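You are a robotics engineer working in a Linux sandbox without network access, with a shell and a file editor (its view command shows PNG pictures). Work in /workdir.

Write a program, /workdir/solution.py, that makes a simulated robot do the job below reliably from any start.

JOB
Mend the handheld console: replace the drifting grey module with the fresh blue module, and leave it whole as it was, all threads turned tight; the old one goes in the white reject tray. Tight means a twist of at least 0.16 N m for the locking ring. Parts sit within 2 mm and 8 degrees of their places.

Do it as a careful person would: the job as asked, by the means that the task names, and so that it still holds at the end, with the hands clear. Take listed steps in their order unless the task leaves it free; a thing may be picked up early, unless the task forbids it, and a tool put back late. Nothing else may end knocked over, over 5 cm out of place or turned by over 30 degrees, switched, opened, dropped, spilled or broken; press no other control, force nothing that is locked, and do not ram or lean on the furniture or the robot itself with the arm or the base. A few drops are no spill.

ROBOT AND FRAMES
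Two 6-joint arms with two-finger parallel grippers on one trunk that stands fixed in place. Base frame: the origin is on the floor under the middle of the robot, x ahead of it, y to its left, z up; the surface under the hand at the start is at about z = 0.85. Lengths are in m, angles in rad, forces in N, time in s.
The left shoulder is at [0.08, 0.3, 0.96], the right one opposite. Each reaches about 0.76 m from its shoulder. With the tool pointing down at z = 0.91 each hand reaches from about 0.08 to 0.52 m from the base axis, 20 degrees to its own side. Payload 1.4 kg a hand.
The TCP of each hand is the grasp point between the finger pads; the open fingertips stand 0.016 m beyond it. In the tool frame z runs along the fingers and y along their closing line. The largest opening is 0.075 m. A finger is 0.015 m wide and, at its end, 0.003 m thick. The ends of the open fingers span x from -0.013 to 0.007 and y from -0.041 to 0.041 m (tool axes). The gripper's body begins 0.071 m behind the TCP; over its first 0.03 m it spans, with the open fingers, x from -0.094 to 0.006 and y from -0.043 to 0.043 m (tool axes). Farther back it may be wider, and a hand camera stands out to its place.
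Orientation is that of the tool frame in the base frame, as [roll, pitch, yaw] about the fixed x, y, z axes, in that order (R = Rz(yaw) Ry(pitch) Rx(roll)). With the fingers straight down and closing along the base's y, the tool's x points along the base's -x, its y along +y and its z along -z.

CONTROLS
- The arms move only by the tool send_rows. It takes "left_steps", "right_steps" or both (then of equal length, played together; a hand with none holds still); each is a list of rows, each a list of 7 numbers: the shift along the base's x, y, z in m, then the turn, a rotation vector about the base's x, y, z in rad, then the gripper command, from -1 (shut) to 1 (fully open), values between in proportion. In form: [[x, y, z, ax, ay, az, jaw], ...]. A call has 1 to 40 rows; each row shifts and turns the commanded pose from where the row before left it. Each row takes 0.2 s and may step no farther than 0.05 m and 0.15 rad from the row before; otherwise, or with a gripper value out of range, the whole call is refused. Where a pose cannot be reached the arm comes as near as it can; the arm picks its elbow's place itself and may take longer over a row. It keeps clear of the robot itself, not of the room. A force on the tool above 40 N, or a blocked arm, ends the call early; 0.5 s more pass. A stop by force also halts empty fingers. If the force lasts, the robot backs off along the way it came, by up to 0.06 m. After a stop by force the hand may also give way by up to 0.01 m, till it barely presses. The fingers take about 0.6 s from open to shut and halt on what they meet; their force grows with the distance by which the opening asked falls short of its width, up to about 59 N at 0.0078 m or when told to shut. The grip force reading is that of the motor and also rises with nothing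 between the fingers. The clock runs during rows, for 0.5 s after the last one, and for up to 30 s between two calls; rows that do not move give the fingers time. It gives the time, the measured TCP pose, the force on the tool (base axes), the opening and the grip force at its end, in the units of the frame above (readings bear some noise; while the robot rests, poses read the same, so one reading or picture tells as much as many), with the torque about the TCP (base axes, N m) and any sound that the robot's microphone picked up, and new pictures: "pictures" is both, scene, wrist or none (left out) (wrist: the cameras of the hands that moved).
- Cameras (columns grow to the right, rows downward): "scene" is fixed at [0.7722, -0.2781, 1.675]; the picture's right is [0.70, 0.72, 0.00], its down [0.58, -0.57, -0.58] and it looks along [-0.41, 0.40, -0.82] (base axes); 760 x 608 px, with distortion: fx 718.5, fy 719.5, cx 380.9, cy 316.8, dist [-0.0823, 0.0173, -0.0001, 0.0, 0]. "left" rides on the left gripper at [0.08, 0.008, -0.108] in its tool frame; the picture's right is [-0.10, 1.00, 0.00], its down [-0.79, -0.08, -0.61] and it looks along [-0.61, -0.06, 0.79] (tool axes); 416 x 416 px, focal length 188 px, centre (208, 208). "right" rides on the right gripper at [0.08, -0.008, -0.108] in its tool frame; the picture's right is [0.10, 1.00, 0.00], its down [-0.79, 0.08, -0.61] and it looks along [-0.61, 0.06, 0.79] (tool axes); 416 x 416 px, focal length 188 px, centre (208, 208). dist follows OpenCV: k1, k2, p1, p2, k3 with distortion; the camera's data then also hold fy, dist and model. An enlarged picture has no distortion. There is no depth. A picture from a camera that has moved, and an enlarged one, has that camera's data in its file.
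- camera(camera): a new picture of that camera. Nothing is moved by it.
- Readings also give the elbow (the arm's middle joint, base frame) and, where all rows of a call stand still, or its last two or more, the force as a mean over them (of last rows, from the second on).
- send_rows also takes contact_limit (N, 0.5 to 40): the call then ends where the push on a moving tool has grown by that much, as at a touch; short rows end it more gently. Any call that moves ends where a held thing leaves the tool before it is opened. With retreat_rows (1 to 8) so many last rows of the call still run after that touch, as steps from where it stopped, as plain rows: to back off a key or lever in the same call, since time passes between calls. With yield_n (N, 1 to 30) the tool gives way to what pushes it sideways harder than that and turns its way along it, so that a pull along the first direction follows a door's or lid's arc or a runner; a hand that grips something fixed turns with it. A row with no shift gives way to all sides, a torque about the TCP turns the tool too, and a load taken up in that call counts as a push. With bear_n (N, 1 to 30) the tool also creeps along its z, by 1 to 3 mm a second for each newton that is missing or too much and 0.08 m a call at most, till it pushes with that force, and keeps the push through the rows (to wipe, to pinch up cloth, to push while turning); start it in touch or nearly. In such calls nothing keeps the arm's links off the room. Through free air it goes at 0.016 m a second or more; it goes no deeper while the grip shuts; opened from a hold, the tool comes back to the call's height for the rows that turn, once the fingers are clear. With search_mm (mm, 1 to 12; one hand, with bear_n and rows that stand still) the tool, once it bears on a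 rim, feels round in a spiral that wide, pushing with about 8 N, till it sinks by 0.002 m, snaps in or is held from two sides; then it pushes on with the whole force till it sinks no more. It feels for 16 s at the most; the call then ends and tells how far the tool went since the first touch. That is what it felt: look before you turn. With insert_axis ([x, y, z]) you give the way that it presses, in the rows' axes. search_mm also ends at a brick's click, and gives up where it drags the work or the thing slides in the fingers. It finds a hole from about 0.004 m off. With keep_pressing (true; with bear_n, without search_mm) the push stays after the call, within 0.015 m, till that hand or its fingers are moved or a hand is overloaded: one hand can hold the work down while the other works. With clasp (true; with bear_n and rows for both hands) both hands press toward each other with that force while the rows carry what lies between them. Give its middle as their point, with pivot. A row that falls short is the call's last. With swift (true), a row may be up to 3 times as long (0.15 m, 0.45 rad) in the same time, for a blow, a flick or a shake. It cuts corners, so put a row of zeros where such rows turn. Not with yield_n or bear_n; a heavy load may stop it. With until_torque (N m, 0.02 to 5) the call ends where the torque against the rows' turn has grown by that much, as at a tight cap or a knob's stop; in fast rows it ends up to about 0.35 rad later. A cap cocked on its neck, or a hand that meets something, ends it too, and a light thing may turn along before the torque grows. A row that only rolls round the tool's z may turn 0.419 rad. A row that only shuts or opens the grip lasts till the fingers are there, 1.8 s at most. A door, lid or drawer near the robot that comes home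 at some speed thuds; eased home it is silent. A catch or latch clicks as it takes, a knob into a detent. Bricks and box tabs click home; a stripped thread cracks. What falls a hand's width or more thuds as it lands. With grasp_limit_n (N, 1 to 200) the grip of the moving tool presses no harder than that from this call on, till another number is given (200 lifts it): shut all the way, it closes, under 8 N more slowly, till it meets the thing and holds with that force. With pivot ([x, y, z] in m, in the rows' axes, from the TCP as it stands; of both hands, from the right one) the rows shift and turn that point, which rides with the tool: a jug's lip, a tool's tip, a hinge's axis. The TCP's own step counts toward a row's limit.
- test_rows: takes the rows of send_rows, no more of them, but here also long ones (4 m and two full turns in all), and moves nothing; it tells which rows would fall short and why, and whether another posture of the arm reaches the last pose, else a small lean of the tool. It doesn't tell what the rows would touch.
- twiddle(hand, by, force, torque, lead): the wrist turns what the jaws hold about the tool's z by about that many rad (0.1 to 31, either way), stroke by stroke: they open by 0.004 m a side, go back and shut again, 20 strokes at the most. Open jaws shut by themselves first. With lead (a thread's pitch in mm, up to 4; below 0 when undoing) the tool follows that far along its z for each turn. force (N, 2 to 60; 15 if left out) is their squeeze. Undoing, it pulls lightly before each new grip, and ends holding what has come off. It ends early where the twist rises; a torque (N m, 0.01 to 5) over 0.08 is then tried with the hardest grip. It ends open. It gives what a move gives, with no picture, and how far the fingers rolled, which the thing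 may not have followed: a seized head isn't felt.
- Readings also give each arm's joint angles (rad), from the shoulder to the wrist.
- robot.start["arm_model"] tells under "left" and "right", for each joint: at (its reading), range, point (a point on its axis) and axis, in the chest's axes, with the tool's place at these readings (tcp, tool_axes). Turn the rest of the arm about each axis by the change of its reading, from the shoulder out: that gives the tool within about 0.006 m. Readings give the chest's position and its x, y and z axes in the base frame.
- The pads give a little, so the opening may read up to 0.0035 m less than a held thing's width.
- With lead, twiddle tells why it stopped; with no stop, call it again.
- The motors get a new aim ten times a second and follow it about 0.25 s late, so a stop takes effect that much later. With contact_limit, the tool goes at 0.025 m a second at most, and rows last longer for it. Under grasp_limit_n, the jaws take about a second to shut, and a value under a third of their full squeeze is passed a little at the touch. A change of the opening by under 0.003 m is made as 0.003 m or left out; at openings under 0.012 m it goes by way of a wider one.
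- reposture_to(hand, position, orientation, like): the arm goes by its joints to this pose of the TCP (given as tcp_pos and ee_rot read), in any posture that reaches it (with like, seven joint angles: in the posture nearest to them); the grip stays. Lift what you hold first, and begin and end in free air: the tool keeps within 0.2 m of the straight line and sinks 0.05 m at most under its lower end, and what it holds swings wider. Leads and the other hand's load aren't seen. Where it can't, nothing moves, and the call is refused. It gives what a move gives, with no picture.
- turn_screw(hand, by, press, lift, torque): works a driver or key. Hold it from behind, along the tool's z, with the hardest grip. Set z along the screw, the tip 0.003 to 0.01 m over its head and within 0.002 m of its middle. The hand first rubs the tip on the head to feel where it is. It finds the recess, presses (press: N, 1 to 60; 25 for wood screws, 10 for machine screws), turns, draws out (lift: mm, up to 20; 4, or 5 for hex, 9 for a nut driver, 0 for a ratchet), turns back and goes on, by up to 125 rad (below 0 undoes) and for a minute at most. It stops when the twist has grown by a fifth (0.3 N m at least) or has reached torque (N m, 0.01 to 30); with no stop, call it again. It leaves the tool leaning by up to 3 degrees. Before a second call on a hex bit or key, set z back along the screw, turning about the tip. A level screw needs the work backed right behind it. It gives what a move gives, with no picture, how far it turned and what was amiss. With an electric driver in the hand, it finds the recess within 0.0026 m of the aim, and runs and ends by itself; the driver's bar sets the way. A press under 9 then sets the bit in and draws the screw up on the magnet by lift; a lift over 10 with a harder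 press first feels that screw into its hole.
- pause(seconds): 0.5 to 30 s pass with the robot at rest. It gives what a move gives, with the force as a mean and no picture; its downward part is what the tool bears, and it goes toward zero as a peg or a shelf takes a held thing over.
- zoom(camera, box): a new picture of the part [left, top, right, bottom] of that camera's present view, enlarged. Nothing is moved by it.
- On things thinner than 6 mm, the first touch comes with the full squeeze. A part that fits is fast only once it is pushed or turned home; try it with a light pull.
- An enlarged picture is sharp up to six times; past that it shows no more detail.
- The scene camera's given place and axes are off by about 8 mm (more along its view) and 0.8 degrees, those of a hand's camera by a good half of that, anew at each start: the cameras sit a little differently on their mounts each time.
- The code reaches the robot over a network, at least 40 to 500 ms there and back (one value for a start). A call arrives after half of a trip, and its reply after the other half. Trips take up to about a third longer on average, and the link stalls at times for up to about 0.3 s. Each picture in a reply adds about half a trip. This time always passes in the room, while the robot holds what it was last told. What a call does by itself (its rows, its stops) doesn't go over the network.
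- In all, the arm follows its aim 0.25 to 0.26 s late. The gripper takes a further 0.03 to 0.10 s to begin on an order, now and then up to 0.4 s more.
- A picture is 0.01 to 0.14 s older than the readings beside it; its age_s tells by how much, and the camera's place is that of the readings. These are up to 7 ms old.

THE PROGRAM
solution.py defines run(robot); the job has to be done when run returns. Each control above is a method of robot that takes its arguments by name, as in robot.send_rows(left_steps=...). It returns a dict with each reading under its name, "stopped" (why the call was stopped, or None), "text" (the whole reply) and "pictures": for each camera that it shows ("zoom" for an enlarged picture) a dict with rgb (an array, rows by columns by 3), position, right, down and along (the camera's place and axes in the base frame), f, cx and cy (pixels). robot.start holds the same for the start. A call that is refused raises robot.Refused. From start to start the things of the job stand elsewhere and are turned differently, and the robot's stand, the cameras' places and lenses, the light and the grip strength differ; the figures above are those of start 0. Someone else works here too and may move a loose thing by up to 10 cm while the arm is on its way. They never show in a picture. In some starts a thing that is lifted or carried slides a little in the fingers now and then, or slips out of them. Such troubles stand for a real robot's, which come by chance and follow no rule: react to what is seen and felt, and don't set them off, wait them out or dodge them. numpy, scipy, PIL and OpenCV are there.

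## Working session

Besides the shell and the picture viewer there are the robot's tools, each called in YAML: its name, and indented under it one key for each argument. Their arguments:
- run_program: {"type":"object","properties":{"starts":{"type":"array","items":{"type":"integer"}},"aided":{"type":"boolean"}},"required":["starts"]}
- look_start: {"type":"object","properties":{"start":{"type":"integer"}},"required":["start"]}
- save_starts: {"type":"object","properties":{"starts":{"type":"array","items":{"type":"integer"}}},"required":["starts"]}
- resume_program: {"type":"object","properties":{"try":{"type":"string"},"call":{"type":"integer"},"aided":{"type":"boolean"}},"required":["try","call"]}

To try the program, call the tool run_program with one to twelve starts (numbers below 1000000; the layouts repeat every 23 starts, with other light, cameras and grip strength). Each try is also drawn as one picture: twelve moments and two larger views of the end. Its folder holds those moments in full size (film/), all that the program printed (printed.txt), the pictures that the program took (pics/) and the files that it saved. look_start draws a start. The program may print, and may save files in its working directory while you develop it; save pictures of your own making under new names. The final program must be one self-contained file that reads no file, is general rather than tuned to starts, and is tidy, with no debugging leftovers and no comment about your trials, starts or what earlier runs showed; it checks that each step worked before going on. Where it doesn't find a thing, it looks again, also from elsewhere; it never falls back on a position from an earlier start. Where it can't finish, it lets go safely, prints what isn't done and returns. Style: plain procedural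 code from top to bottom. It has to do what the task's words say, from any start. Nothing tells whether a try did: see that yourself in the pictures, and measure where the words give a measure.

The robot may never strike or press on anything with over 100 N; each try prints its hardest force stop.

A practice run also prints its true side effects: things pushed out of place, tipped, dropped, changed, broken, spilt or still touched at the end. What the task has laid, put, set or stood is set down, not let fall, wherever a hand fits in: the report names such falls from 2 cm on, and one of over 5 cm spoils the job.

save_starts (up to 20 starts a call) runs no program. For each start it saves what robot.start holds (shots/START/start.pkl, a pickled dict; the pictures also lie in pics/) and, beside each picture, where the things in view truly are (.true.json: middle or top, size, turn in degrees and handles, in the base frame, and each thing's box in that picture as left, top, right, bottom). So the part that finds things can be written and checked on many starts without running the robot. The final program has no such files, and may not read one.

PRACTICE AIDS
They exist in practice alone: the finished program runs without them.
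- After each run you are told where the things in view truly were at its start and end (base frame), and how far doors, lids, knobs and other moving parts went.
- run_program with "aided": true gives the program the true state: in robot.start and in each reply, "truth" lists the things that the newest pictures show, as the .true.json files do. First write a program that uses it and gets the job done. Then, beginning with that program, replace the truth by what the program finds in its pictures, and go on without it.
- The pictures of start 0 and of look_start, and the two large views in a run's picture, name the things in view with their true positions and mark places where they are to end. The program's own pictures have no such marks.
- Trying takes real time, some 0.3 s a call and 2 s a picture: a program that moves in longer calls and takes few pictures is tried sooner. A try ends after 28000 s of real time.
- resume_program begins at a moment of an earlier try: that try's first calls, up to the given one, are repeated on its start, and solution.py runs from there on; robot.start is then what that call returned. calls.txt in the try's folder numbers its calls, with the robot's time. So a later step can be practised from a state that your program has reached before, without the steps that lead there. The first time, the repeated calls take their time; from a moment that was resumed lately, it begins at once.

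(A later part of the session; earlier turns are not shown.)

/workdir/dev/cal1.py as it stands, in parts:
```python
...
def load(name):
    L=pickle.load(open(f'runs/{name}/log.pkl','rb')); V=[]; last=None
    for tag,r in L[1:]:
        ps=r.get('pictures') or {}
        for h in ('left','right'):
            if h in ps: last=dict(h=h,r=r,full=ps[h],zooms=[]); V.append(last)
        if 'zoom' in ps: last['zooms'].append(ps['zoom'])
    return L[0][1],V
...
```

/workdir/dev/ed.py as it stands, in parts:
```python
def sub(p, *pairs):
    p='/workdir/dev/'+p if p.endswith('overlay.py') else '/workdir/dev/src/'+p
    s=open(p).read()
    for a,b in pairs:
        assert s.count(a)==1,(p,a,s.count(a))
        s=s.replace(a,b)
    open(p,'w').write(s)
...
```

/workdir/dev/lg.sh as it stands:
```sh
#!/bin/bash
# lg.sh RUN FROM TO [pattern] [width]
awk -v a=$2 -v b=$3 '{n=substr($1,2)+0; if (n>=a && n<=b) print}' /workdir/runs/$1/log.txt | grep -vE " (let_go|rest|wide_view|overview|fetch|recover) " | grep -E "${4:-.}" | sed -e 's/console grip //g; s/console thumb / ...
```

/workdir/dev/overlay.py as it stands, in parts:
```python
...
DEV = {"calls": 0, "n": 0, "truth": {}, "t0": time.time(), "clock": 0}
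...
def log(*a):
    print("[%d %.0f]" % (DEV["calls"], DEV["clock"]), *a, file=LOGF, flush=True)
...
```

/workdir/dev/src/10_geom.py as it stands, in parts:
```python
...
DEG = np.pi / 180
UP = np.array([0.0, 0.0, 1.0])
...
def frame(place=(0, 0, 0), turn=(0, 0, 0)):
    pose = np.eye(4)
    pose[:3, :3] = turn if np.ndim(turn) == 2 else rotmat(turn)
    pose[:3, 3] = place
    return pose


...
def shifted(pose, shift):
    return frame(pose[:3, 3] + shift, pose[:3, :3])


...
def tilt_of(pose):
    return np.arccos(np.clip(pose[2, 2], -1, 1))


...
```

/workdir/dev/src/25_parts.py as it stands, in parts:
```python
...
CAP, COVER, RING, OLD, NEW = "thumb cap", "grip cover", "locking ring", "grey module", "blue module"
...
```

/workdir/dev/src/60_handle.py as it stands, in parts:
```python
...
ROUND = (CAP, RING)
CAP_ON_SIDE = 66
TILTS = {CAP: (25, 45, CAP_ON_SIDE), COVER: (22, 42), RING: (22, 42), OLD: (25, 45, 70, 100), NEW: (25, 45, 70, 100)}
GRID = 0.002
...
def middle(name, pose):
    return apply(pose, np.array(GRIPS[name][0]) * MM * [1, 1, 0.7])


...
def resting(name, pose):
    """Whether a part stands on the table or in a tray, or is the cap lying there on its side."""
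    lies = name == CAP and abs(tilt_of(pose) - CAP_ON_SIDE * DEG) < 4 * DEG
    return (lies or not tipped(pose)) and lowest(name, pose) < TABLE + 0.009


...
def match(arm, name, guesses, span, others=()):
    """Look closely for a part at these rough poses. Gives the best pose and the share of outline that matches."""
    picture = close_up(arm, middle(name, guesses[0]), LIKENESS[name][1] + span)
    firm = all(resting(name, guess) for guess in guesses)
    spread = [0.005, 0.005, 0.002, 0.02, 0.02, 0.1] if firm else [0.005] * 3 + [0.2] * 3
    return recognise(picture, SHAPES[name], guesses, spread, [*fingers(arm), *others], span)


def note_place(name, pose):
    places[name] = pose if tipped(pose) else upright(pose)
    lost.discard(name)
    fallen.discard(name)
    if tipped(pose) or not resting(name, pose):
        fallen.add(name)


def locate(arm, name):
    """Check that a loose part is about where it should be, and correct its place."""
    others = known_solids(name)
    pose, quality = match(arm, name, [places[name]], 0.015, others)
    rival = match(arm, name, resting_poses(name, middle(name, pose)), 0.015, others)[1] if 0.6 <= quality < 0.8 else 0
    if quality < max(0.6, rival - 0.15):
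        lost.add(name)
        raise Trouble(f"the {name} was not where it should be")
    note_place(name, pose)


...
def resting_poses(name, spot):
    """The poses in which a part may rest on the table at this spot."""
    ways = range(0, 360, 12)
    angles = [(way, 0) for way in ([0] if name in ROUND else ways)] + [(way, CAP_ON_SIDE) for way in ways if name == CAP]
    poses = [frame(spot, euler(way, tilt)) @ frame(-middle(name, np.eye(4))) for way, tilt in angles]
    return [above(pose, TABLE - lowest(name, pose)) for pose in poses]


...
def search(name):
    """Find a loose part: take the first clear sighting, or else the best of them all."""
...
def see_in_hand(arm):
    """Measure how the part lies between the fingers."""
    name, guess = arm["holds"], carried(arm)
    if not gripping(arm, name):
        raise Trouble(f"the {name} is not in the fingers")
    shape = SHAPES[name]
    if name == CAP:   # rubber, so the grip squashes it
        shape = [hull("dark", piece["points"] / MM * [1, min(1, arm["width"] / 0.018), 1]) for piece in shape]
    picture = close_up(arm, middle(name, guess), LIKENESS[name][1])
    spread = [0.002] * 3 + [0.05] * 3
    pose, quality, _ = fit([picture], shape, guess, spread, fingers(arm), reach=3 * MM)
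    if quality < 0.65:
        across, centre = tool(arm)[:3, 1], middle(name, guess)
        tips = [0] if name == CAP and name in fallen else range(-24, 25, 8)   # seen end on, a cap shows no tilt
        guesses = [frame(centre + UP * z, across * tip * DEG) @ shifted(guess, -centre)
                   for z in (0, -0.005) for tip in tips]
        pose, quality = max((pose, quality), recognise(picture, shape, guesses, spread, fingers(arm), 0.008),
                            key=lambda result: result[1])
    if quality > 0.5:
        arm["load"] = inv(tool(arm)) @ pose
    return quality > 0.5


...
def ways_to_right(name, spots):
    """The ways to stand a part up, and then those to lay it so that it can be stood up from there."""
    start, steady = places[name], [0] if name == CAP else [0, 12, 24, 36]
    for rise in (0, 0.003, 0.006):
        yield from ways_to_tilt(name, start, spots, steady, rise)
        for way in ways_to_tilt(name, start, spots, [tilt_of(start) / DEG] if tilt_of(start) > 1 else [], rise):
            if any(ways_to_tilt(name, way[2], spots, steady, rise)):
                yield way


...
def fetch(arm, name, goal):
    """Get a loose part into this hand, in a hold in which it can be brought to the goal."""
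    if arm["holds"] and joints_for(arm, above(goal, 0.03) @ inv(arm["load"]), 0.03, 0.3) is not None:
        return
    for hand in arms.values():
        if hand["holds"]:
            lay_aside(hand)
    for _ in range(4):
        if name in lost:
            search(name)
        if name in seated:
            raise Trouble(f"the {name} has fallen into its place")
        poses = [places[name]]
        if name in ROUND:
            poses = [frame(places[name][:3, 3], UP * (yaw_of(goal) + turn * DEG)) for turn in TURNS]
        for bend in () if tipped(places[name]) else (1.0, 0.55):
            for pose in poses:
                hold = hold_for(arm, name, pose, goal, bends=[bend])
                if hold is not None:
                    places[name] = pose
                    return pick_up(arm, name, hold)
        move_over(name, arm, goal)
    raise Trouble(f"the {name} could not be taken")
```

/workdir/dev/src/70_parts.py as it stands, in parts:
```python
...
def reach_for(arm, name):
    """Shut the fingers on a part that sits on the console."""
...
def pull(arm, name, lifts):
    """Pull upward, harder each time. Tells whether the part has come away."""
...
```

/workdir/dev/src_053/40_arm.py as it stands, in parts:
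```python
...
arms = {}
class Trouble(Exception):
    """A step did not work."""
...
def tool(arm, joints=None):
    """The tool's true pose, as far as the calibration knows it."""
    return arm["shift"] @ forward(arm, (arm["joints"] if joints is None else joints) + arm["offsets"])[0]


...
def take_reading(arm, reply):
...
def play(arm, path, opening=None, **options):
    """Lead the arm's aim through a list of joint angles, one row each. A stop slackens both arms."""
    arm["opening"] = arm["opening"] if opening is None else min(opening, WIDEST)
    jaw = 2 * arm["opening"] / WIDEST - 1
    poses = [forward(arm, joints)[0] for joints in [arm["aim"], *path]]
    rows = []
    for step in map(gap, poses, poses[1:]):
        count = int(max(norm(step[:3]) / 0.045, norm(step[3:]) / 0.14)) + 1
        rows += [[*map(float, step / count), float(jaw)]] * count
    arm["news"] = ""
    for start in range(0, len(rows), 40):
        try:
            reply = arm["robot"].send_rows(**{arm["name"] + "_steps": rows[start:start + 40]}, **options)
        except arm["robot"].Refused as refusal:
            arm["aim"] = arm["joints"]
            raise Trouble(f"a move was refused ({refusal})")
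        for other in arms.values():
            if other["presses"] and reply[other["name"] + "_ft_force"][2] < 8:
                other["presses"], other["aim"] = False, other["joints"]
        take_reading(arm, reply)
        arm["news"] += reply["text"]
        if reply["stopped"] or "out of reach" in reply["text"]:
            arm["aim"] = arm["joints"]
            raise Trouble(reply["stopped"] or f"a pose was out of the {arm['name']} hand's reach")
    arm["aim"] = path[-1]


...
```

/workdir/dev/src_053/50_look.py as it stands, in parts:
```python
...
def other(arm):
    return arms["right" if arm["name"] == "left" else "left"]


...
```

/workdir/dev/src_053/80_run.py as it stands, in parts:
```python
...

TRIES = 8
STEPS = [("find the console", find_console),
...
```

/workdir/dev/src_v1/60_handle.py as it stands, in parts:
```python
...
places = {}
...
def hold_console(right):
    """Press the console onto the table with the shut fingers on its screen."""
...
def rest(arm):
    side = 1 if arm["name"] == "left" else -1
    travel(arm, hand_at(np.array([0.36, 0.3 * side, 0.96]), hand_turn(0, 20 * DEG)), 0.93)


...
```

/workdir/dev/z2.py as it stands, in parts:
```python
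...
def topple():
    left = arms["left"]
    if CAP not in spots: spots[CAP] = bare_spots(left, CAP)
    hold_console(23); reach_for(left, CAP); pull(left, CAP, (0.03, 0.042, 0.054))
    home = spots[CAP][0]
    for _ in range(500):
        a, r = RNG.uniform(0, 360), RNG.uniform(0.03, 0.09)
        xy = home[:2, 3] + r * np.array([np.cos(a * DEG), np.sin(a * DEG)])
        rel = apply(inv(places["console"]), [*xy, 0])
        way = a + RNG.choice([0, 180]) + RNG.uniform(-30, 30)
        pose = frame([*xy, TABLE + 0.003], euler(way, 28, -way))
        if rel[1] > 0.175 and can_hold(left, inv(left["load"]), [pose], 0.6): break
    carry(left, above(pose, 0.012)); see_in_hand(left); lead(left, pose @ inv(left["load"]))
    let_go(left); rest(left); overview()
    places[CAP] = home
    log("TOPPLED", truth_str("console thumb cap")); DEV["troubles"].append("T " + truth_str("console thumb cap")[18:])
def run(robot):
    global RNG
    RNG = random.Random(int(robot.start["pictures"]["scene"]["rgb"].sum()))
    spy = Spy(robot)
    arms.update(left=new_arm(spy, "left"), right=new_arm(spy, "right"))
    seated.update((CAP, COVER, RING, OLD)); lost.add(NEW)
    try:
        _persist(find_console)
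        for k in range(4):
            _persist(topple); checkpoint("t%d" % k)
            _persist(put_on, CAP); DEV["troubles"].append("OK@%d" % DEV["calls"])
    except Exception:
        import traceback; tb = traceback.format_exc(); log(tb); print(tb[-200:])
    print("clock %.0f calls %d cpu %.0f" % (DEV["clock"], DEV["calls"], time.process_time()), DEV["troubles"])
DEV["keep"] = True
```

View /tmp/p.png

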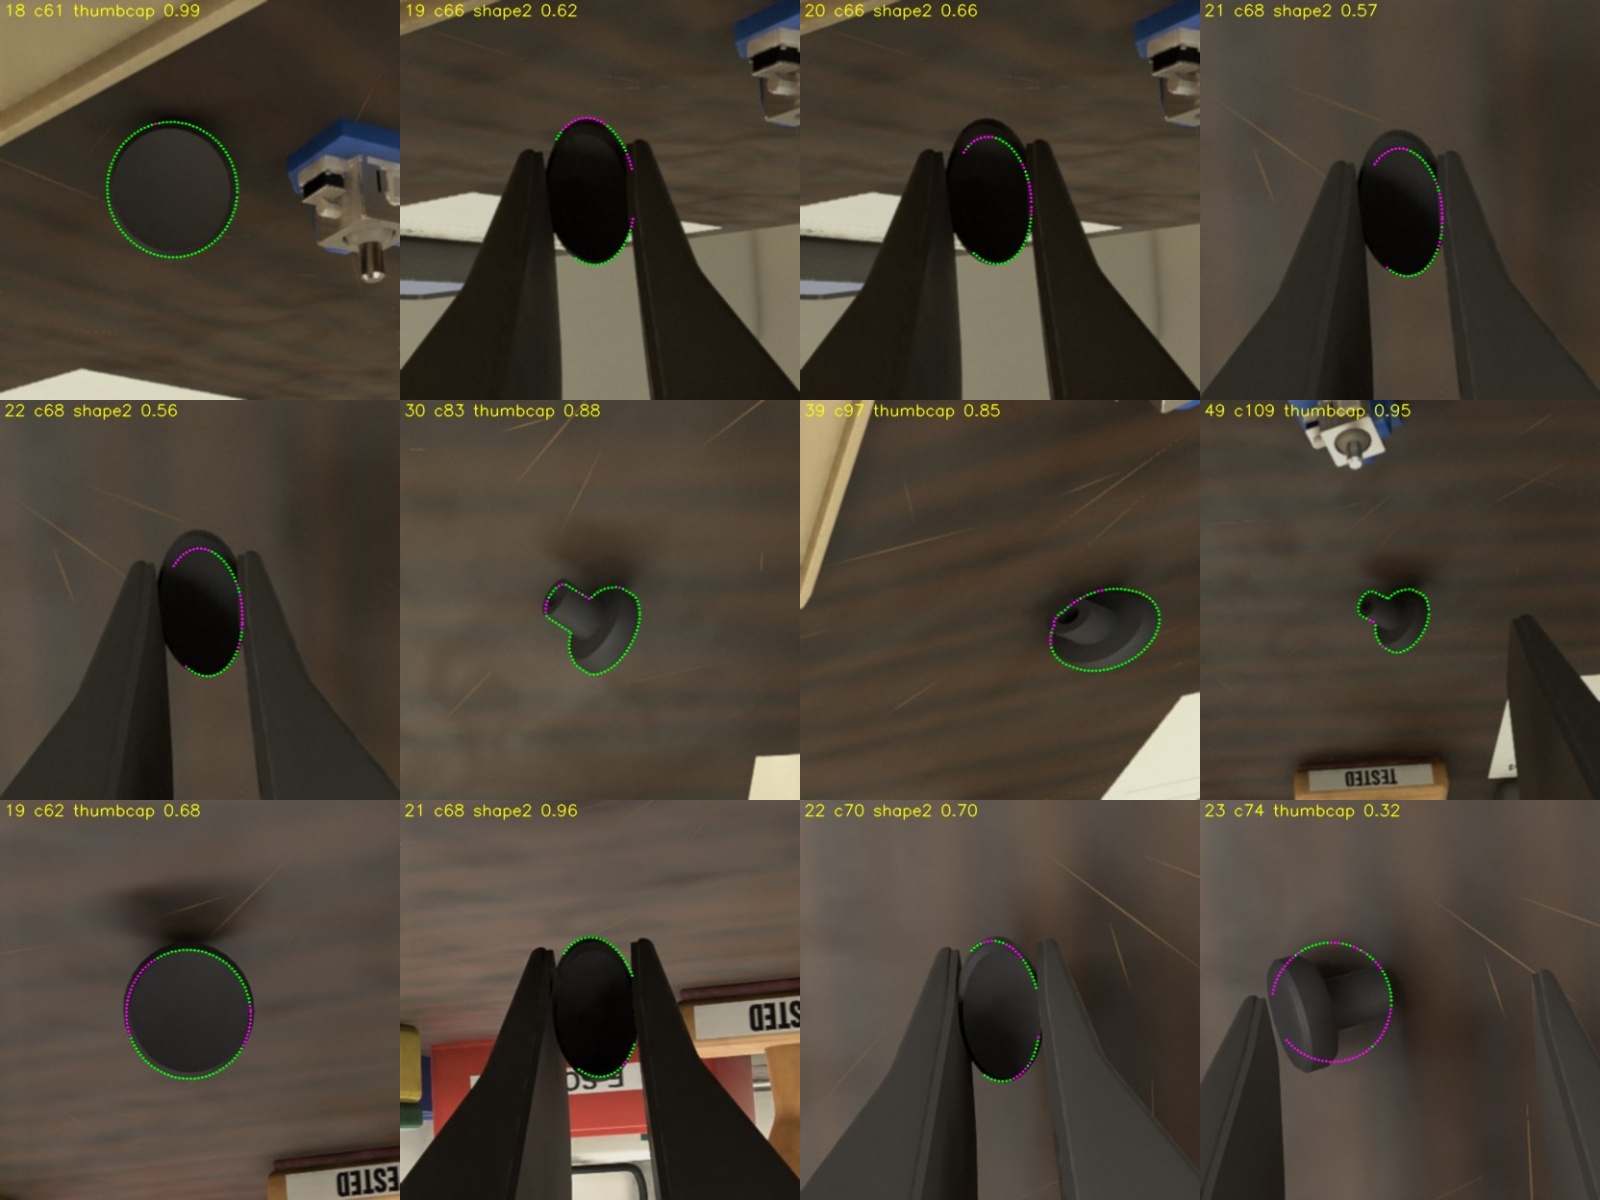

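```bash
cd /workdir; cat > /tmp/e.py <<'E'
import sys; sys.path.insert(0,'/workdir/dev')
from ed import *
sub('40_arm.py',
("""        for other in arms.values():
            if other["presses"] and reply[other["name"] + "_ft_force"][2] < 8:
                other["presses"], other["aim"] = False, other["joints"]
        take_reading(arm, reply)
""","""        for hand in arms.values():
            take_reading(hand, reply)
            if hand["presses"] and hand["push"] < 8:
                hand["presses"], hand["aim"] = False, hand["joints"]
"""))
sub('60_handle.py',
("CAP_ON_SIDE = 66\nTILTS = {CAP: (25, 45, CAP_ON_SIDE),","CAP_ON_SIDE = (66, 90)   # its tilt when it lies on stem and rim, or on the rim alone\nTILTS = {CAP: (25, 45, 66),"),
("""    lies = name == CAP and abs(tilt_of(pose) - CAP_ON_SIDE * DEG) < 4 * DEG
""","""    lies = name == CAP and any(abs(tilt_of(pose) / DEG - tilt) < 4 for tilt in CAP_ON_SIDE)
"""),
("""    angles = [(way, 0) for way in ([0] if name in ROUND else ways)] + [(way, CAP_ON_SIDE) for way in ways if name == CAP]
""","""    angles = [*product([0] if name in ROUND else ways, [0]), *product(ways, CAP_ON_SIDE if name == CAP else [])]
"""),
("""    rival = match(arm, name, resting_poses(name, middle(name, pose)), 0.015, others)[1] if 0.6 <= quality < 0.8 else 0
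    if quality < max(0.6, rival - 0.15):
""","""    if quality < 0.8:
        rival, score = match(arm, name, resting_poses(name, middle(name, places[name])), 0.02, others)
        if score > max(quality + 0.15, 0.8):
            note_place(name, rival)
            raise Trouble(f"the {name} did not lie as expected")
    if quality < 0.6:
"""),
("""    if quality < 0.65:
        across, centre = tool(arm)[:3, 1], middle(name, guess)
        tips = [0] if name == CAP and name in fallen else range(-24, 25, 8)   # seen end on, a cap shows no tilt
        guesses = [frame(centre + UP * z, across * tip * DEG) @ shifted(guess, -centre)
                   for z in (0, -0.005) for tip in tips]
""","""    if quality < 0.65 and not (name == CAP and name in fallen):   # a fallen cap is seen end on, and shows no tilt
        across, centre = tool(arm)[:3, 1], middle(name, guess)
        guesses = [frame(centre + UP * z, across * tip * DEG) @ shifted(guess, -centre)
                   for z in (0, -0.005) for tip in range(-24, 25, 8)]
"""),
("""    start, steady = places[name], [0] if name == CAP else [0, 12, 24, 36]
""","""    start = places[name]
    steady, between = ([0], CAP_ON_SIDE[:1]) if name == CAP else ([0, 12, 24, 36], [tilt_of(start) / DEG])
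"""),
("[tilt_of(start) / DEG] if tilt_of(start) > 1 else [], rise)","between if tilt_of(start) > 1 else [], rise)"))
sub('80_run.py',("TRIES = 8","TRIES = 10"))
E
python3 /tmp/e.py; python3 - <<'E'
p='/workdir/dev/z2.py'; s=open(p).read()
s=s.replace("hold_console(23); reach_for(left, CAP); pull(left, CAP, (0.03, 0.042, 0.054))","rest(arms['right']); hold_console(23); reach_for(left, CAP)\n    if not pull(left, CAP, (0.03, 0.042, 0.054, 0.066, 0.08)): raise Trouble('no pull')")
s=s.replace("if rel[1] > 0.175 and","if rel[1] > 0.175 and rel[0] > -0.11 and")
s=s.replace("print(tb[-200:])","print(tb[-70:])").replace('DEV["troubles"])','[t.replace("the thumb cap ","")[:12]+t[t.rfind("@"):] for t in DEV["troubles"] if t[0]!="T"])')
open(p,'w').write(s)
E
dev/build.sh dev/z2.py
```

```text
1782 solution.py
```

run_program:
  starts: [42,0,4,7]
  aided: true

```text
start 42: the program ran to its end; ended at 2243 s after 1225 calls; force stops 0; side effects: handheld spares was pushed out of place; handheld was pushed out of place; picture: runs/058_start42/film.png
truly, at the start (base frame, m): fresh blue module middle [0.406, 0.371, 0.861], turned 5.0 degrees; console grip cover middle [0.47, 0.161, 0.874], turned -90.0 degrees; console thumb cap middle [0.482, 0.161, 0.887], turned -90.0 degrees; white reject tray top [0.46, -0.135, 0.854], turned -90.0 degrees; spares tray middle [0.46, 0.275, 0.853], turned -90.0 degrees; white reject tray middle [0.46, -0.135, 0.853], turned -90.0 degrees; handheld console middle [0.47, 0.07, 0.873], turned -90.0 degrees; sponge middle [0.65, 0.22, 0.866]; rubber stamp middle [0.665, 0.385, 0.889], turned -90.0 degrees; board brush middle [0.645, -0.15, 0.867], turned -10.0 degrees; repair ticket middle [0.637, 0.5, 0.85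], turned -90.0 degrees; new joystick module middle [0.746, 0.21, 0.863], turned -90.0 degrees; new joystick module middle [0.746, 0.172, 0.863], turned -90.0 degrees; scrap tray middle [0.77, 0.3, 0.867], turned -90.0 degrees; new joystick module middle [0.746, 0.134, 0.863], turned -90.0 degrees; ink pad middle [0.75, 0.495, 0.858], turned -90.0 degrees
truly, at the end (base frame, m): fresh blue module middle [0.404, 0.383, 0.861], turned 22.0 degrees; console grip cover middle [0.468, 0.215, 0.874], turned -89.0 degrees; console thumb cap middle [0.48, 0.215, 0.887], turned 148.0 degrees; white reject tray top [0.46, -0.135, 0.854], turned -90.0 degrees; spares tray middle [0.463, 0.33, 0.853], turned -89.0 degrees; white reject tray middle [0.46, -0.135, 0.853], turned -90.0 degrees; handheld console middle [0.47, 0.123, 0.873], turned -89.0 degrees; sponge middle [0.65, 0.22, 0.866]; rubber stamp middle [0.665, 0.385, 0.889], turned -90.0 degrees; repair ticket middle [0.637, 0.5, 0.85], turned -90.0 degrees; board brush middle [0.645, -0.15, 0.867], turned -10.0 degrees; flux-stained main board middle [0.663, 0.0, 0.854], turned -90.0 degrees; new joystick module middle [0.746, 0.21, 0.863], turned -90.0 degrees; new joystick module middle [0.746, 0.172, 0.863], turned -90.0 degrees; scrap tray middle [0.77, 0.3, 0.867], turned -90.0 degrees; worn joystick module middle [0.773, 0.322, 0.863], turned -90.0 degrees
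solution.py:1665: UserWarning: Gimbal lock detected. Setting third angle to zero since it is not possible to uniquely determine all angles.
  note_fit("rec", picture, shape, out[0], out[1], others, guesses[0])
name} was not found")
<run_path>.Trouble: the thumb cap was not found

clock 2226 calls 1225 cpu 820 ['was not wher@53', 'OK@184@184', 'stopped in r@197', 'was not wher@227', 'something wa@314', 'stopped in r@316', 'was not foun@446', 'was not foun@576', 'was not foun@706', 'was not foun@835', 'was not foun@967', 'was not foun@1096', 'was not foun@1225']

start 0: the program ran to its end; ended at 565 s after 268 calls; force stops 1, the hardest at 40 N; side effects: handheld is still touched; picture: runs/058_start0/film.png
truly, at the start (base frame, m): fresh blue module middle [0.521, 0.292, 0.861], turned 77.0 degrees; console grip cover middle [0.42, 0.111, 0.874], turned -90.0 degrees; console thumb cap middle [0.432, 0.111, 0.887], turned -90.0 degrees; white reject tray top [0.41, -0.185, 0.854], turned -90.0 degrees; spares tray middle [0.41, 0.225, 0.853], turned -90.0 degrees; white reject tray middle [0.41, -0.185, 0.853], turned -90.0 degrees; rubber stamp middle [0.615, 0.335, 0.889], turned -90.0 degrees; board brush middle [0.595, -0.2, 0.867], turned -10.0 degrees; repair ticket middle [0.587, 0.45, 0.85], turned -90.0 degrees; sponge middle [0.6, 0.17, 0.866]; handheld console middle [0.42, 0.02, 0.873], turned -90.0 degrees; ink pad middle [0.7, 0.445, 0.858], turned -90.0 degrees; flux-stained main board middle [0.613, -0.05, 0.854], turned -90.0 degrees; scrap tray middle [0.72, 0.25, 0.867], turned -90.0 degrees; worn joystick module middle [0.723, 0.272, 0.863], turned -90.0 degrees; new joystick module middle [0.696, 0.16, 0.863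], turned -90.0 degrees
truly, at the end (base frame, m): fresh blue module middle [0.521, 0.292, 0.861], turned 77.0 degrees; locking ring middle [0.424, 0.107, 0.872], turned -87.0 degrees; console grip cover middle [0.412, 0.107, 0.874], turned -87.0 degrees; console thumb cap middle [0.478, 0.101, 0.86], turned 89.0 degrees; drifting grey module middle [0.424, 0.106, 0.875], turned -87.0 degrees; white reject tray top [0.41, -0.185, 0.854], turned -90.0 degrees; handheld console middle [0.416, 0.015, 0.873], turned -87.0 degrees; spares tray middle [0.41, 0.225, 0.853], turned -90.0 degrees; white reject tray middle [0.41, -0.185, 0.853], turned -90.0 degrees; sponge middle [0.6, 0.17, 0.866]; flux-stained main board middle [0.613, -0.05, 0.854], turned -90.0 degrees; board tray middle [0.655, -0.05, 0.856], turned -90.0 degrees; board brush middle [0.595, -0.2, 0.867], turned -10.0 degrees; new joystick module middle [0.696, 0.122, 0.863], turned -90.0 degrees; new joystick module middle [0.696, 0.084, 0.863], turned -90.0 degrees; unsoldered main board middle [0.701, -0.05, 0.854], turned -90.0 degrees
name}")
<run_path>.Trouble: the fingers did not shut on the thumb cap

clock 565 calls 268 cpu 33 ['was not wher@53', 'OK@108@108', 'stopped in r@125', 'the fingers @141', 'the fingers @157', 'the fingers @173', 'the fingers @189', 'the fingers @205', 'stopped in r@221', 'the fingers @236', 'the fingers @252', 'the fingers @268']

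start 4: the program ran to its end; ended at 1235 s after 980 calls; force stops 0; side effects: handheld was pushed out of place; picture: runs/058_start4/film.png
truly, at the start (base frame, m): fresh blue module middle [0.559, 0.213, 0.861], turned 93.0 degrees; console grip cover middle [0.47, 0.211, 0.874], turned -90.0 degrees; console thumb cap middle [0.482, 0.211, 0.887], turned -90.0 degrees; white reject tray top [0.46, -0.085, 0.854], turned -90.0 degrees; spares tray middle [0.46, 0.325, 0.853], turned -90.0 degrees; handheld console middle [0.47, 0.12, 0.873], turned -90.0 degrees; white reject tray middle [0.46, -0.085, 0.853], turned -90.0 degrees; sponge middle [0.65, 0.27, 0.866]; rubber stamp middle [0.665, 0.435, 0.889], turned -90.0 degrees; board brush middle [0.645, -0.1, 0.867], turned -10.0 degrees; repair ticket middle [0.637, 0.55, 0.85], turned -90.0 degrees; new joystick module middle [0.746, 0.26, 0.863], turned -90.0 degrees; new joystick module middle [0.746, 0.222, 0.863], turned -90.0 degrees; flux-stained main board middle [0.663, 0.05, 0.854], turned -90.0 degrees; new joystick module middle [0.746, 0.184, 0.863], turned -90.0 degrees; scrap tray middle [0.77, 0.35, 0.867], turned -90.0 degrees
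truly, at the end (base frame, m): fresh blue module middle [0.559, 0.213, 0.861], turned 93.0 degrees; console grip cover middle [0.47, 0.262, 0.874], turned -90.0 degrees; console thumb cap middle [0.482, 0.262, 0.887], turned -79.0 degrees; white reject tray top [0.46, -0.085, 0.854], turned -90.0 degrees; spares tray middle [0.464, 0.352, 0.853], turned -91.0 degrees; white reject tray middle [0.46, -0.085, 0.853], turned -90.0 degrees; handheld console middle [0.469, 0.171, 0.873], turned -90.0 degrees; sponge middle [0.65, 0.27, 0.866]; rubber stamp middle [0.665, 0.435, 0.889], turned -90.0 degrees; board brush middle [0.645, -0.1, 0.867], turned -10.0 degrees; repair ticket middle [0.637, 0.55, 0.85], turned -90.0 degrees; flux-stained main board middle [0.663, 0.05, 0.854], turned -90.0 degrees; new joystick module middle [0.746, 0.26, 0.863], turned -90.0 degrees; new joystick module middle [0.746, 0.222, 0.863], turned -90.0 degrees; new joystick module middle [0.746, 0.184, 0.863], turned -90.0 degrees; scrap tray middle [0.77, 0.35, 0.867], turned -90.0 degrees
truly, parts that move: tweezers leg turns from 0 (shut) to 4 (open) degrees: -0 at the start, -0 to -0 on the way, -0 at the end; flux remover spray trigger turns from 0 (shut) to 20 (open) degrees: -0 at the start, -0 to -0 on the way, -0 at the end
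solution.py:1665: UserWarning: Gimbal lock detected. Setting third angle to zero since it is not possible to uniquely determine all angles.
  note_fit("rec", picture, shape, out[0], out[1], others, guesses[0])
name} was not found")
<run_path>.Trouble: the thumb cap was not found

clock 1228 calls 980 cpu 580 ['did not lie @53', 'the fingers @63', 'stopped in r@173', 'was not foun@290', 'was not foun@404', 'was not foun@519', 'was not foun@635', 'was not foun@751', 'was not foun@864', 'was not foun@980']

start 7: the program ran to its end; ended at 672 s after 275 calls; force stops 1, the hardest at 40 N; side effects: handheld is still touched; picture: runs/058_start7/film.png
truly, at the start (base frame, m): fresh blue module middle [0.461, 0.326, 0.861], turned -71.0 degrees; console grip cover middle [0.47, 0.111, 0.874], turned -90.0 degrees; console thumb cap middle [0.482, 0.111, 0.887], turned -90.0 degrees; white reject tray top [0.46, -0.185, 0.854], turned -90.0 degrees; spares tray middle [0.46, 0.225, 0.853], turned -90.0 degrees; white reject tray middle [0.46, -0.185, 0.853], turned -90.0 degrees; board brush middle [0.645, -0.2, 0.867], turned -10.0 degrees; rubber stamp middle [0.665, 0.335, 0.889], turned -90.0 degrees; sponge middle [0.65, 0.17, 0.866]; handheld console middle [0.47, 0.02, 0.873], turned -90.0 degrees; flux-stained main board middle [0.663, -0.05, 0.854], turned -90.0 degrees; new joystick module middle [0.746, 0.16, 0.863], turned -90.0 degrees; scrap tray middle [0.77, 0.25, 0.867], turned -90.0 degrees; worn joystick module middle [0.773, 0.233, 0.863], turned -50.0 degrees; new joystick module middle [0.746, 0.122, 0.863], turned -90.0 degrees; board tray middle [0.705, -0.05, 0.856], turned -90.0 degrees
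truly, at the end (base frame, m): fresh blue module middle [0.461, 0.326, 0.861], turned -71.0 degrees; console grip cover middle [0.421, 0.099, 0.874], turned -76.0 degrees; console thumb cap middle [0.432, 0.102, 0.887], turned 137.0 degrees; drifting grey module middle [0.432, 0.101, 0.875], turned -76.0 degrees; white reject tray top [0.46, -0.185, 0.854], turned -90.0 degrees; handheld console middle [0.442, 0.011, 0.873], turned -76.0 degrees; spares tray middle [0.46, 0.224, 0.853], turned -90.0 degrees; white reject tray middle [0.46, -0.185, 0.853], turned -90.0 degrees; flux-stained main board middle [0.663, -0.05, 0.854], turned -90.0 degrees; sponge middle [0.65, 0.17, 0.866]; board tray middle [0.705, -0.05, 0.856], turned -90.0 degrees; board brush middle [0.645, -0.2, 0.867], turned -10.0 degrees; unsoldered main board middle [0.751, -0.05, 0.854], turned -90.0 degrees; new joystick module middle [0.746, 0.084, 0.863], turned -90.0 degrees; new joystick module middle [0.746, 0.122, 0.863], turned -90.0 degrees; new joystick module middle [0.746, 0.16, 0.863], turned -90.0 degrees
 held thing left the tool; the commanded pose is now the measured one

clock 672 calls 275 cpu 33 ['was not wher@53', 'OK@102@102', 'stopped in r@118', 'stopped in r@137', 'stopped in r@155', 'stopped in r@172', 'stopped in r@189', 'stopped in r@206', 'stopped in r@224', 'stopped in r@241', 'stopped in r@258', 'stopped in r@275']
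```

```bash
cd /workdir; f() { dev/lg.sh $1 $2 $3 "$4" 500 | sed -E 's/blue module.*; cap/cap/; s/; (used|new) .*//; s/cover \[[^;]*; //' | cut -c1-190; }; echo 42; f 058_start42 296 320 "TROUBLE|note_place|see_in_hand|set_down|>>|carry|take_hold|feel|push_h"; echo 4;  f 058_start4 53 176 "TROUBLE|note_place|see_in_hand|set_down|>>|carry|take_hold|feel|push_h"; echo 7; f 058_start7 30 42 "take_hold|pull|look_at|move";  f 058_start7 108 118 "take_hold|pull|look_at|move|>>"; awk '($1>=34 && $1<=41) || ($1>=114 && $1<=118)' runs/058_start7/forces.txt | cut -c1-150
```

```text
42
[300 651] feel_for_stick h 9.3 rel (-1.0 0.5 9.3 | 0.1 -0.6 0.0)
[301 652] carry l pads [484.5 170.4 912.8] w 18.7 F 1.0 part (484.3 170.2 895.3 | 0.1 -0.2 2.5) err (0.3 0.9 1.8 | 0.1 -0.2 0.1)
[302 652] see_in_hand True l pads [484.5 170.4 912.8] w 18.7 F 1.0 part (484.2 170.1 895.3 | 0.0 0.1 2.6) hold (0.3 0.2 17.4 | 0.8 -15.8 0.3) | cap [480, 159, 903] y148.0 t1
[306 662] >> None heard: snap
[307 664] feel_for_stick h 2.5 rel (-3.0 -0.1 2.5 | -0.2 0.1 0.0)
[311 675] push_home False h 0.5
[312 680] carry l pads [485.1 278.3 894.6] w 19.3 F 4.2 part (484.1 272.9 878.1 | -17.5 1.0 -4.7) err (-7.4 -106.9 12.0 | -17.5 1.5 -5.7)
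[313 680] see_in_hand False l pads [485.1 278.3 894.6] w 19.3 F 4.2 part (484.1 272.9 878.1 | -17.5 1.0 -4.7) hold (0.3 0.2 17.4 | 0.8 -15.8 0.3) | cap [481, 258, 887] y147.0 t0
[314 685] !! TROUBLE in set_down : something was in the way of the thumb cap | cap [481, 258, 887] y147.0 t0(old); console [469, 167, 873] y-90.0 t0(old); locking ring [481, 258, 872] y-90.0
[316 691] >> stopped in row 14 (left hand): the held thing left the tool; the commanded pose is now the measured one stopped in row 14 (left hand): the held thing left the tool; the commande
[316 691] !! TROUBLE in carry : stopped in row 14 (left hand): the held thing left the tool; the commanded pose is now the measured one | cap [481, 258, 887] y147.0 t0(old); console [469, 16
4
[53 107] note_place thumb cap (517.4 424.7 855.1 | 0.1 65.7 -169.4) | cap [517, 421, 858] y-100.0 t64
[53 107] !! TROUBLE in locate : the thumb cap did not lie as expected | cap [517, 421, 858] y-100.0 t64; console [470, 120, 873] y-90.0 t0; locking ring [482, 211, 872] y-90.0 t0(old); grey 
[60 121] note_place thumb cap (515.7 424.6 856.1 | -0.1 65.6 -166.7) | cap [517, 421, 858] y-100.0 t64
[63 129] !! TROUBLE in take_hold : the fingers did not shut on the thumb cap | cap [517, 421, 858] y-100.0 t64(old); console [470, 120, 873] y-90.0 t0(old); locking ring [482, 211, 872] y-90
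[75 140] note_place thumb cap (521.4 407.4 858.8 | -3.1 63.7 97.3) | cap [531, 417, 858] y-36.0 t64
[79 152] note_place thumb cap (525.2 406.8 858.8 | -3.0 63.2 96.9) | cap [531, 417, 858] y-36.0 t64
[82 160] take_hold l pads [520.9 421.6 866.6] w 11.4 F 0.9
[84 161] see_in_hand True l pads [519.1 421.4 878.9] w 10.7 F -0.4 part (522.0 405.6 871.7 | 0.5 63.2 100.6) hold (0.8 0.1 17.6 | -0.1 -54.8 -1.2) | cap [529, 416, 870] y-21.0 t66
[86 173] carry l pads [471.9 410.7 873.2] w 10.7 F -0.3 part (471.6 427.1 866.8 | -5.1 65.7 -94.9) err (-1.7 0.4 0.9 | -0.2 0.7 0.4)
[87 173] see_in_hand True l pads [471.9 410.7 873.2] w 10.7 F -0.3 part (471.5 427.1 866.8 | -3.8 65.7 -93.4) hold (0.9 0.2 17.5 | -0.0 -54.7 -1.9) | cap [480, 418, 865] y148.0 t67
[92 178] note_place thumb cap (472.3 427.5 858.7 | -3.9 66.4 -95.4) | cap [481, 418, 858] y148.0 t66
[92 178] set_down (473.3 426.6 853.8 | -3.5 66.0 -93.8)
[96 190] note_place thumb cap (471.9 425.5 859.5 | -4.0 66.3 -96.6) | cap [481, 418, 858] y148.0 t66
[99 198] take_hold l pads [472.9 412.4 867.7] w 11.7 F 0.4
[101 199] see_in_hand True l pads [473.3 411.6 882.2] w 10.7 F -0.7 part (473.1 427.0 874.9 | -6.7 66.6 -97.7) hold (-0.7 0.3 17.1 | 2.1 -35.6 -0.6) | cap [482, 420, 873] y110.0 t66
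[102 207] carry l pads [513.9 426.2 876.4] w 10.9 F 1.3 part (514.1 426.8 859.3 | 0.3 0.0 88.5) err (0.8 0.5 -2.7 | -0.0 0.3 0.1)
[103 207] see_in_hand True l pads [513.9 426.2 876.4] w 10.9 F 1.3 part (514.2 427.4 859.2 | -0.0 0.0 88.6) hold (-1.2 0.3 17.3 | 2.4 -35.6 -1.0) | cap [522, 431, 865] y-80.0 t0
[107 212] note_place thumb cap (513.4 426.7 853.1 | -0.2 -0.4 86.8) | cap [521, 431, 859] y-80.0 t0
[107 212] set_down (513.3 426.3 850.0 | -0.0 -0.0 88.3)
[109 217] note_place thumb cap (510.2 430.6 854.7 | 0.2 0.2 -2.4) | cap [521, 431, 859] y-80.0 t0
[112 225] take_hold l pads [509.9 430.1 871.4] w 10.7 F 0.5
[114 226] see_in_hand True l pads [508.9 429.5 886.6] w 10.7 F -0.1 part (507.7 428.6 869.1 | -1.9 1.2 -1.8) hold (0.7 0.3 17.5 | 1.6 -14.8 -0.7) | cap [519, 429, 875] y-80.0 t3
[115 231] carry l pads [474.6 210.2 912.9] w 18.7 F -2.3 part (473.8 210.0 895.5 | 0.2 0.1 -0.1) err (0.3 2.4 1.5 | 0.2 0.1 0.4)
[116 231] see_in_hand True l pads [474.6 210.2 912.9] w 18.7 F -2.3 part (473.8 210.1 895.4 | 0.4 0.2 -0.2) hold (0.7 0.3 17.5 | 1.4 -14.9 -0.5) | cap [485, 211, 902] y-79.0 t0
[123 246] feel_for_stick h 9.8 rel (-0.4 1.1 9.8 | 0.1 -0.8 -0.1)
[124 248] carry l pads [475.4 209.2 916.3] w 18.7 F 1.0 part (475.0 209.0 898.8 | 0.0 -0.9 -0.3) err (1.7 0.0 5.4 | -0.0 -0.9 -0.1)
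[125 248] see_in_hand True l pads [475.4 209.2 916.3] w 18.7 F 1.0 part (474.9 208.8 898.7 | -0.5 -0.6 -0.2) hold (0.6 0.3 17.6 | 1.9 -15.1 -0.8) | cap [487, 211, 906] y-79.0 t1
[132 263] feel_for_stick h 10.1 rel (0.8 1.4 10.1 | 0.2 -1.0 -0.0)
[133 265] carry l pads [476.2 208. 913.6] w 18.7 F 0.0 part (475.7 207.8 896.1 | 0.2 -0.6 -0.6) err (2.9 0.1 2.8 | 0.2 -0.6 -0.2)
[134 265] see_in_hand True l pads [476.2 208. 913.6] w 18.7 F 0.0 part (475.5 207.9 896.1 | 0.5 -0.1 -0.5) hold (0.7 0.3 17.5 | 1.6 -15.6 -0.8) | cap [487, 210, 903] y-79.0 t1
[141 280] feel_for_stick h 9.3 rel (0.0 -1.4 9.3 | -0.2 -0.7 -0.1)
[142 281] carry l pads [473. 206.7 912.8] w 18.7 F 0.7 part (472.4 206.4 895.3 | -0.2 -0.3 -0.6) err (-0.6 -1.0 1.9 | -0.2 -0.3 -0.1)
[143 281] see_in_hand True l pads [473. 206.7 912.8] w 18.7 F 0.7 part (472.0 206.5 895.3 | 0.1 0.9 -0.7) hold (0.7 0.3 17.5 | 1.2 -16.7 -0.6) | cap [484, 209, 902] y-79.0 t0
[150 297] feel_for_stick h 9.0 rel (2.3 0.4 9.0 | -0.1 -1.0 -0.0)
[151 298] carry l pads [472.7 207.3 910.4] w 18.7 F -2.3 part (472.0 207.0 892.9 | -0.0 -0.1 -0.4) err (-0.6 0.1 -0.3 | -0.0 -0.1 0.1)
[152 298] see_in_hand True l pads [472.7 207.3 910.4] w 18.7 F -2.3 part (469.4 207.3 893.7 | 0.6 8.0 -0.4) hold (0.9 0.2 17.0 | 0.7 -24.9 -0.4) | cap [483, 209, 900] y-79.0 t8
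[157 310] >> None heard: snap
[158 312] feel_for_stick h 2.6 rel (-4.3 -0.3 2.6 | 0.1 0.5 -0.1)
[162 322] push_home False h 1.0
[163 323] carry l pads [466.1 208.7 896.5] w 18.7 F -5.0 part (464.5 208.5 879.6 | 0.2 2.3 -0.1) err (-8.6 1.0 -13.8 | 0.2 2.3 0.4)
[164 323] see_in_hand False l pads [466.1 208.7 896.5] w 18.7 F -5.0 part (464.5 208.5 879.6 | 0.2 2.3 -0.1) hold (0.9 0.2 17.0 | 0.7 -24.9 -0.4) | cap [477, 210, 887] y-78.0 t0
[168 329] feel_for_stick h 0.7 rel (-4.3 0.2 0.7 | 0.0 0.6 -0.0)
[172 339] push_home False h 0.3
[173 342] >> stopped in row 13 (left hand): the held thing left the tool; the commanded pose is now the measured one stopped in row 13 (left hand): the held thing left the tool; the commande
[173 342] !! TROUBLE in carry : stopped in row 13 (left hand): the held thing left the tool; the commanded pose is now the measured one | cap [477, 210, 887] y-78.0 t0(old); console [467, 11
7
[35 90] look_at_console (487.4 107.3 864.0 | 0.0 0.0 -0.6) cap [482, 111, 887] y-90.0 t0; console [470, 20, 873] y-90.0 t0
[36 92] move r pads [473.5 -9.4 891.4] w 0.0 F -1.6 err (-0.6 -0.9 -1.6 | -0.1 0.2 -0.1)
[40 100] look_at_console (487.8 106.5 863.6 | 0.0 0.0 -0.8) cap [482, 111, 887] y-90.0 t0; console [470, 20, 873] y-90.0 t0
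[41 104] move l pads [487. 106.6 892.9] w 37.8 F -0.7 err (-0.8 0.0 -0.5 | 0.1 0.1 -0.1)
[42 106] take_hold l pads [487.3 107.6 893.1] w 18.7 F 1.8
[108 263] look_at_console (487.1 106.5 863.4 | 0.0 0.0 -0.7) cap [482, 111, 887] y123.0 t0; console [470, 20, 873] y-90.0 t0
[109 266] move r pads [473.3 -10.1 891.1] w 0.0 F -0.6 err (-0.4 -0.8 -1.2 | -0.2 0.4 -0.2)
[113 274] look_at_console (487.7 107.1 863.3 | 0.0 0.0 -0.8) cap [482, 111, 887] y123.0 t0; console [470, 20, 873] y-90.0 t0
[114 278] move l pads [487.2 107.1 894.2] w 37.8 F -2.2 err (-0.5 0.0 1.1 | -0.1 0.0 -0.1)
[115 281] take_hold l pads [487.4 108. 894.9] w 18.7 F 1.0
[118 286] >> stopped in row 2 (right hand): the force on the tool passed its limit at 40 N (the readings are from after the stop); the commanded pose is now the measured one stopped in row 2
[118 286] !! TROUBLE in pull : stopped in row 2 (right hand): the force on the tool passed its limit at 40 N (the readings are from after the stop); the commanded pose is now the measured on
34 89.8 r 20 l F[0.0, 0.8, 0.6] T[0.02, -0.01, 0.0] w74.9 g0 r F[-4.3, -0.6, -2.1] T[-0.01, -0.04, 0.0] w0.0 g42
36 92.3 r 4 l F[0.5, 0.8, 0.0] T[-0.02, 0.01, 0.0] w74.9 g0 r F[-4.5, -1.6, -1.6] T[0.01, -0.01, 0.02] w0.0 g42
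37 94.6 r 7 l F[0.1, 0.4, -0.5] T[0.01, 0.01, 0.0] w74.9 g0 r F[0.8, -0.3, 0.1] T[0.0, -0.02, -0.01] w0.0 g42
38 97.1 r 8 l F[-0.3, 0.2, 0.1] T[-0.02, 0.02, 0.0] w74.9 g0 r F[-1.3, -0.4, 20.2] T[-0.05, 0.09, 0.01] w0.0 g42
39 100.4 l 12 l F[0.9, -1.1, -0.1] T[0.01, 0.04, -0.01] w74.9 g0 r F[-1.9, -1.3, 21.0] T[-0.04, 0.06, 0.04] w0.0 g42
41 103.6 l 7 l F[-4.1, 2.0, -0.7] T[0.0, -0.03, -0.02] w37.8 g0 r F[-0.8, -0.3, 21.2] T[-0.03, 0.04, 0.05] w0.0 g42
114 278.1 l 6 l F[-5.6, 3.2, -2.2] T[-0.05, -0.05, -0.08] w37.8 g0 r F[0.3, 0.1, 22.8] T[-0.11, 0.08, -0.01] w0.0 g42
115 280.6 l 2 l F[4.2, -2.0, 1.0] T[0.04, 0.07, -0.01] w18.7 g17 r F[-0.1, -0.5, 22.7] T[-0.1, 0.03, -0.03] w0.0 g43
116 283.1 l 8 l F[-6.0, 3.2, -10.7] T[-0.04, -0.03, -0.02] w18.7 g17 r F[1.0, 1.4, 21.9] T[-0.06, 0.1, 0.01] w0.0 g43
117 284.8 l 4 l F[-6.0, 2.6, -13.4] T[0.01, 0.01, 0.0] w18.7 g17 r F[0.6, -0.2, 22.0] T[-0.09, 0.09, 0.05] w0.0 g42
118 286.0 l 3 l F[6.7, -3.8, 2.4] T[0.06, 0.02, 0.02] w9.4 g0 r F[0.4, -0.1, 1.4] T[0.11, -0.06, -0.03] w0.0 g0
```

```bash
cd /workdir; python3 - <<'E'
import json,glob,re,numpy as np
f=glob.glob('shots/0/**/*.true.json',recursive=True)+glob.glob('start0/pics/*.true.json')
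for t in json.load(open(f[0])) if f else []:
    if 'thumb' in str(t)[:80]: print(t)
for run in ('049','050','051','052','054'):
  for d in sorted(glob.glob(f'runs/{run}_start*')):
    L=open(d+'/log.txt').read().split('\n')
    z=[re.search(r'thumb cap (?:True )?\(\S+ \S+ (\S+)',l).group(1) for l in L if re.search(r'\] locate thumb cap True',l)]
    h=[re.search(r'hold \((\S+ \S+ \S+)',l).group(1) for l in L if 'see_in_hand' in l and 'thumb cap' in l]
    fs=[re.search(r'h (\S+) rel \((\S+ \S+)',l).groups() for l in L if '] feel_for_stick' in l]
    if fs: print(d[5:],z,h[-1:],fs)
E
```

```text
054_start41 ['852.0', '852.8'] ['0.8 0.6 18.0'] [('2.1', '-1.5 0.4')]
054_start46 ['851.0', '851.3'] ['1.6 0.5 18.3'] [('2.2', '-0.9 0.6')]
054_start47 ['849.9', '850.4'] ['-1.7 0.9 17.8'] [('7.6', '0.2 0.1'), ('1.9', '-1.3 -0.1')]
054_start48 ['850.4', '850.6'] ['0.9 1.2 15.0'] [('3.2', '-2.3 0.6')]
054_start49 ['850.8', '851.1'] ['0.2 0.4 18.6'] [('2.8', '-1.7 0.4')]
054_start50 ['851.9', '853.0'] ['1.7 -0.2 17.9'] [('2.5', '-1.6 0.0')]
054_start51 ['850.9', '851.3'] ['0.9 0.2 15.5'] [('2.2', '-0.9 0.2')]
054_start52 ['850.6', '850.9'] ['-0.1 1.3 16.8'] [('7.4', '1.5 0.7'), ('2.5', '-1.9 -0.1')]
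054_start53 ['850.3', '850.6'] ['0.8 0.9 17.7'] [('2.3', '-2.0 -0.4')]
054_start54 ['852.5', '853.0'] ['0.5 0.3 17.2'] [('2.4', '-2.0 0.5')]
054_start55 ['849.6', '850.1'] ['-1.4 0.7 18.5'] [('2.4', '-1.7 0.6')]
```

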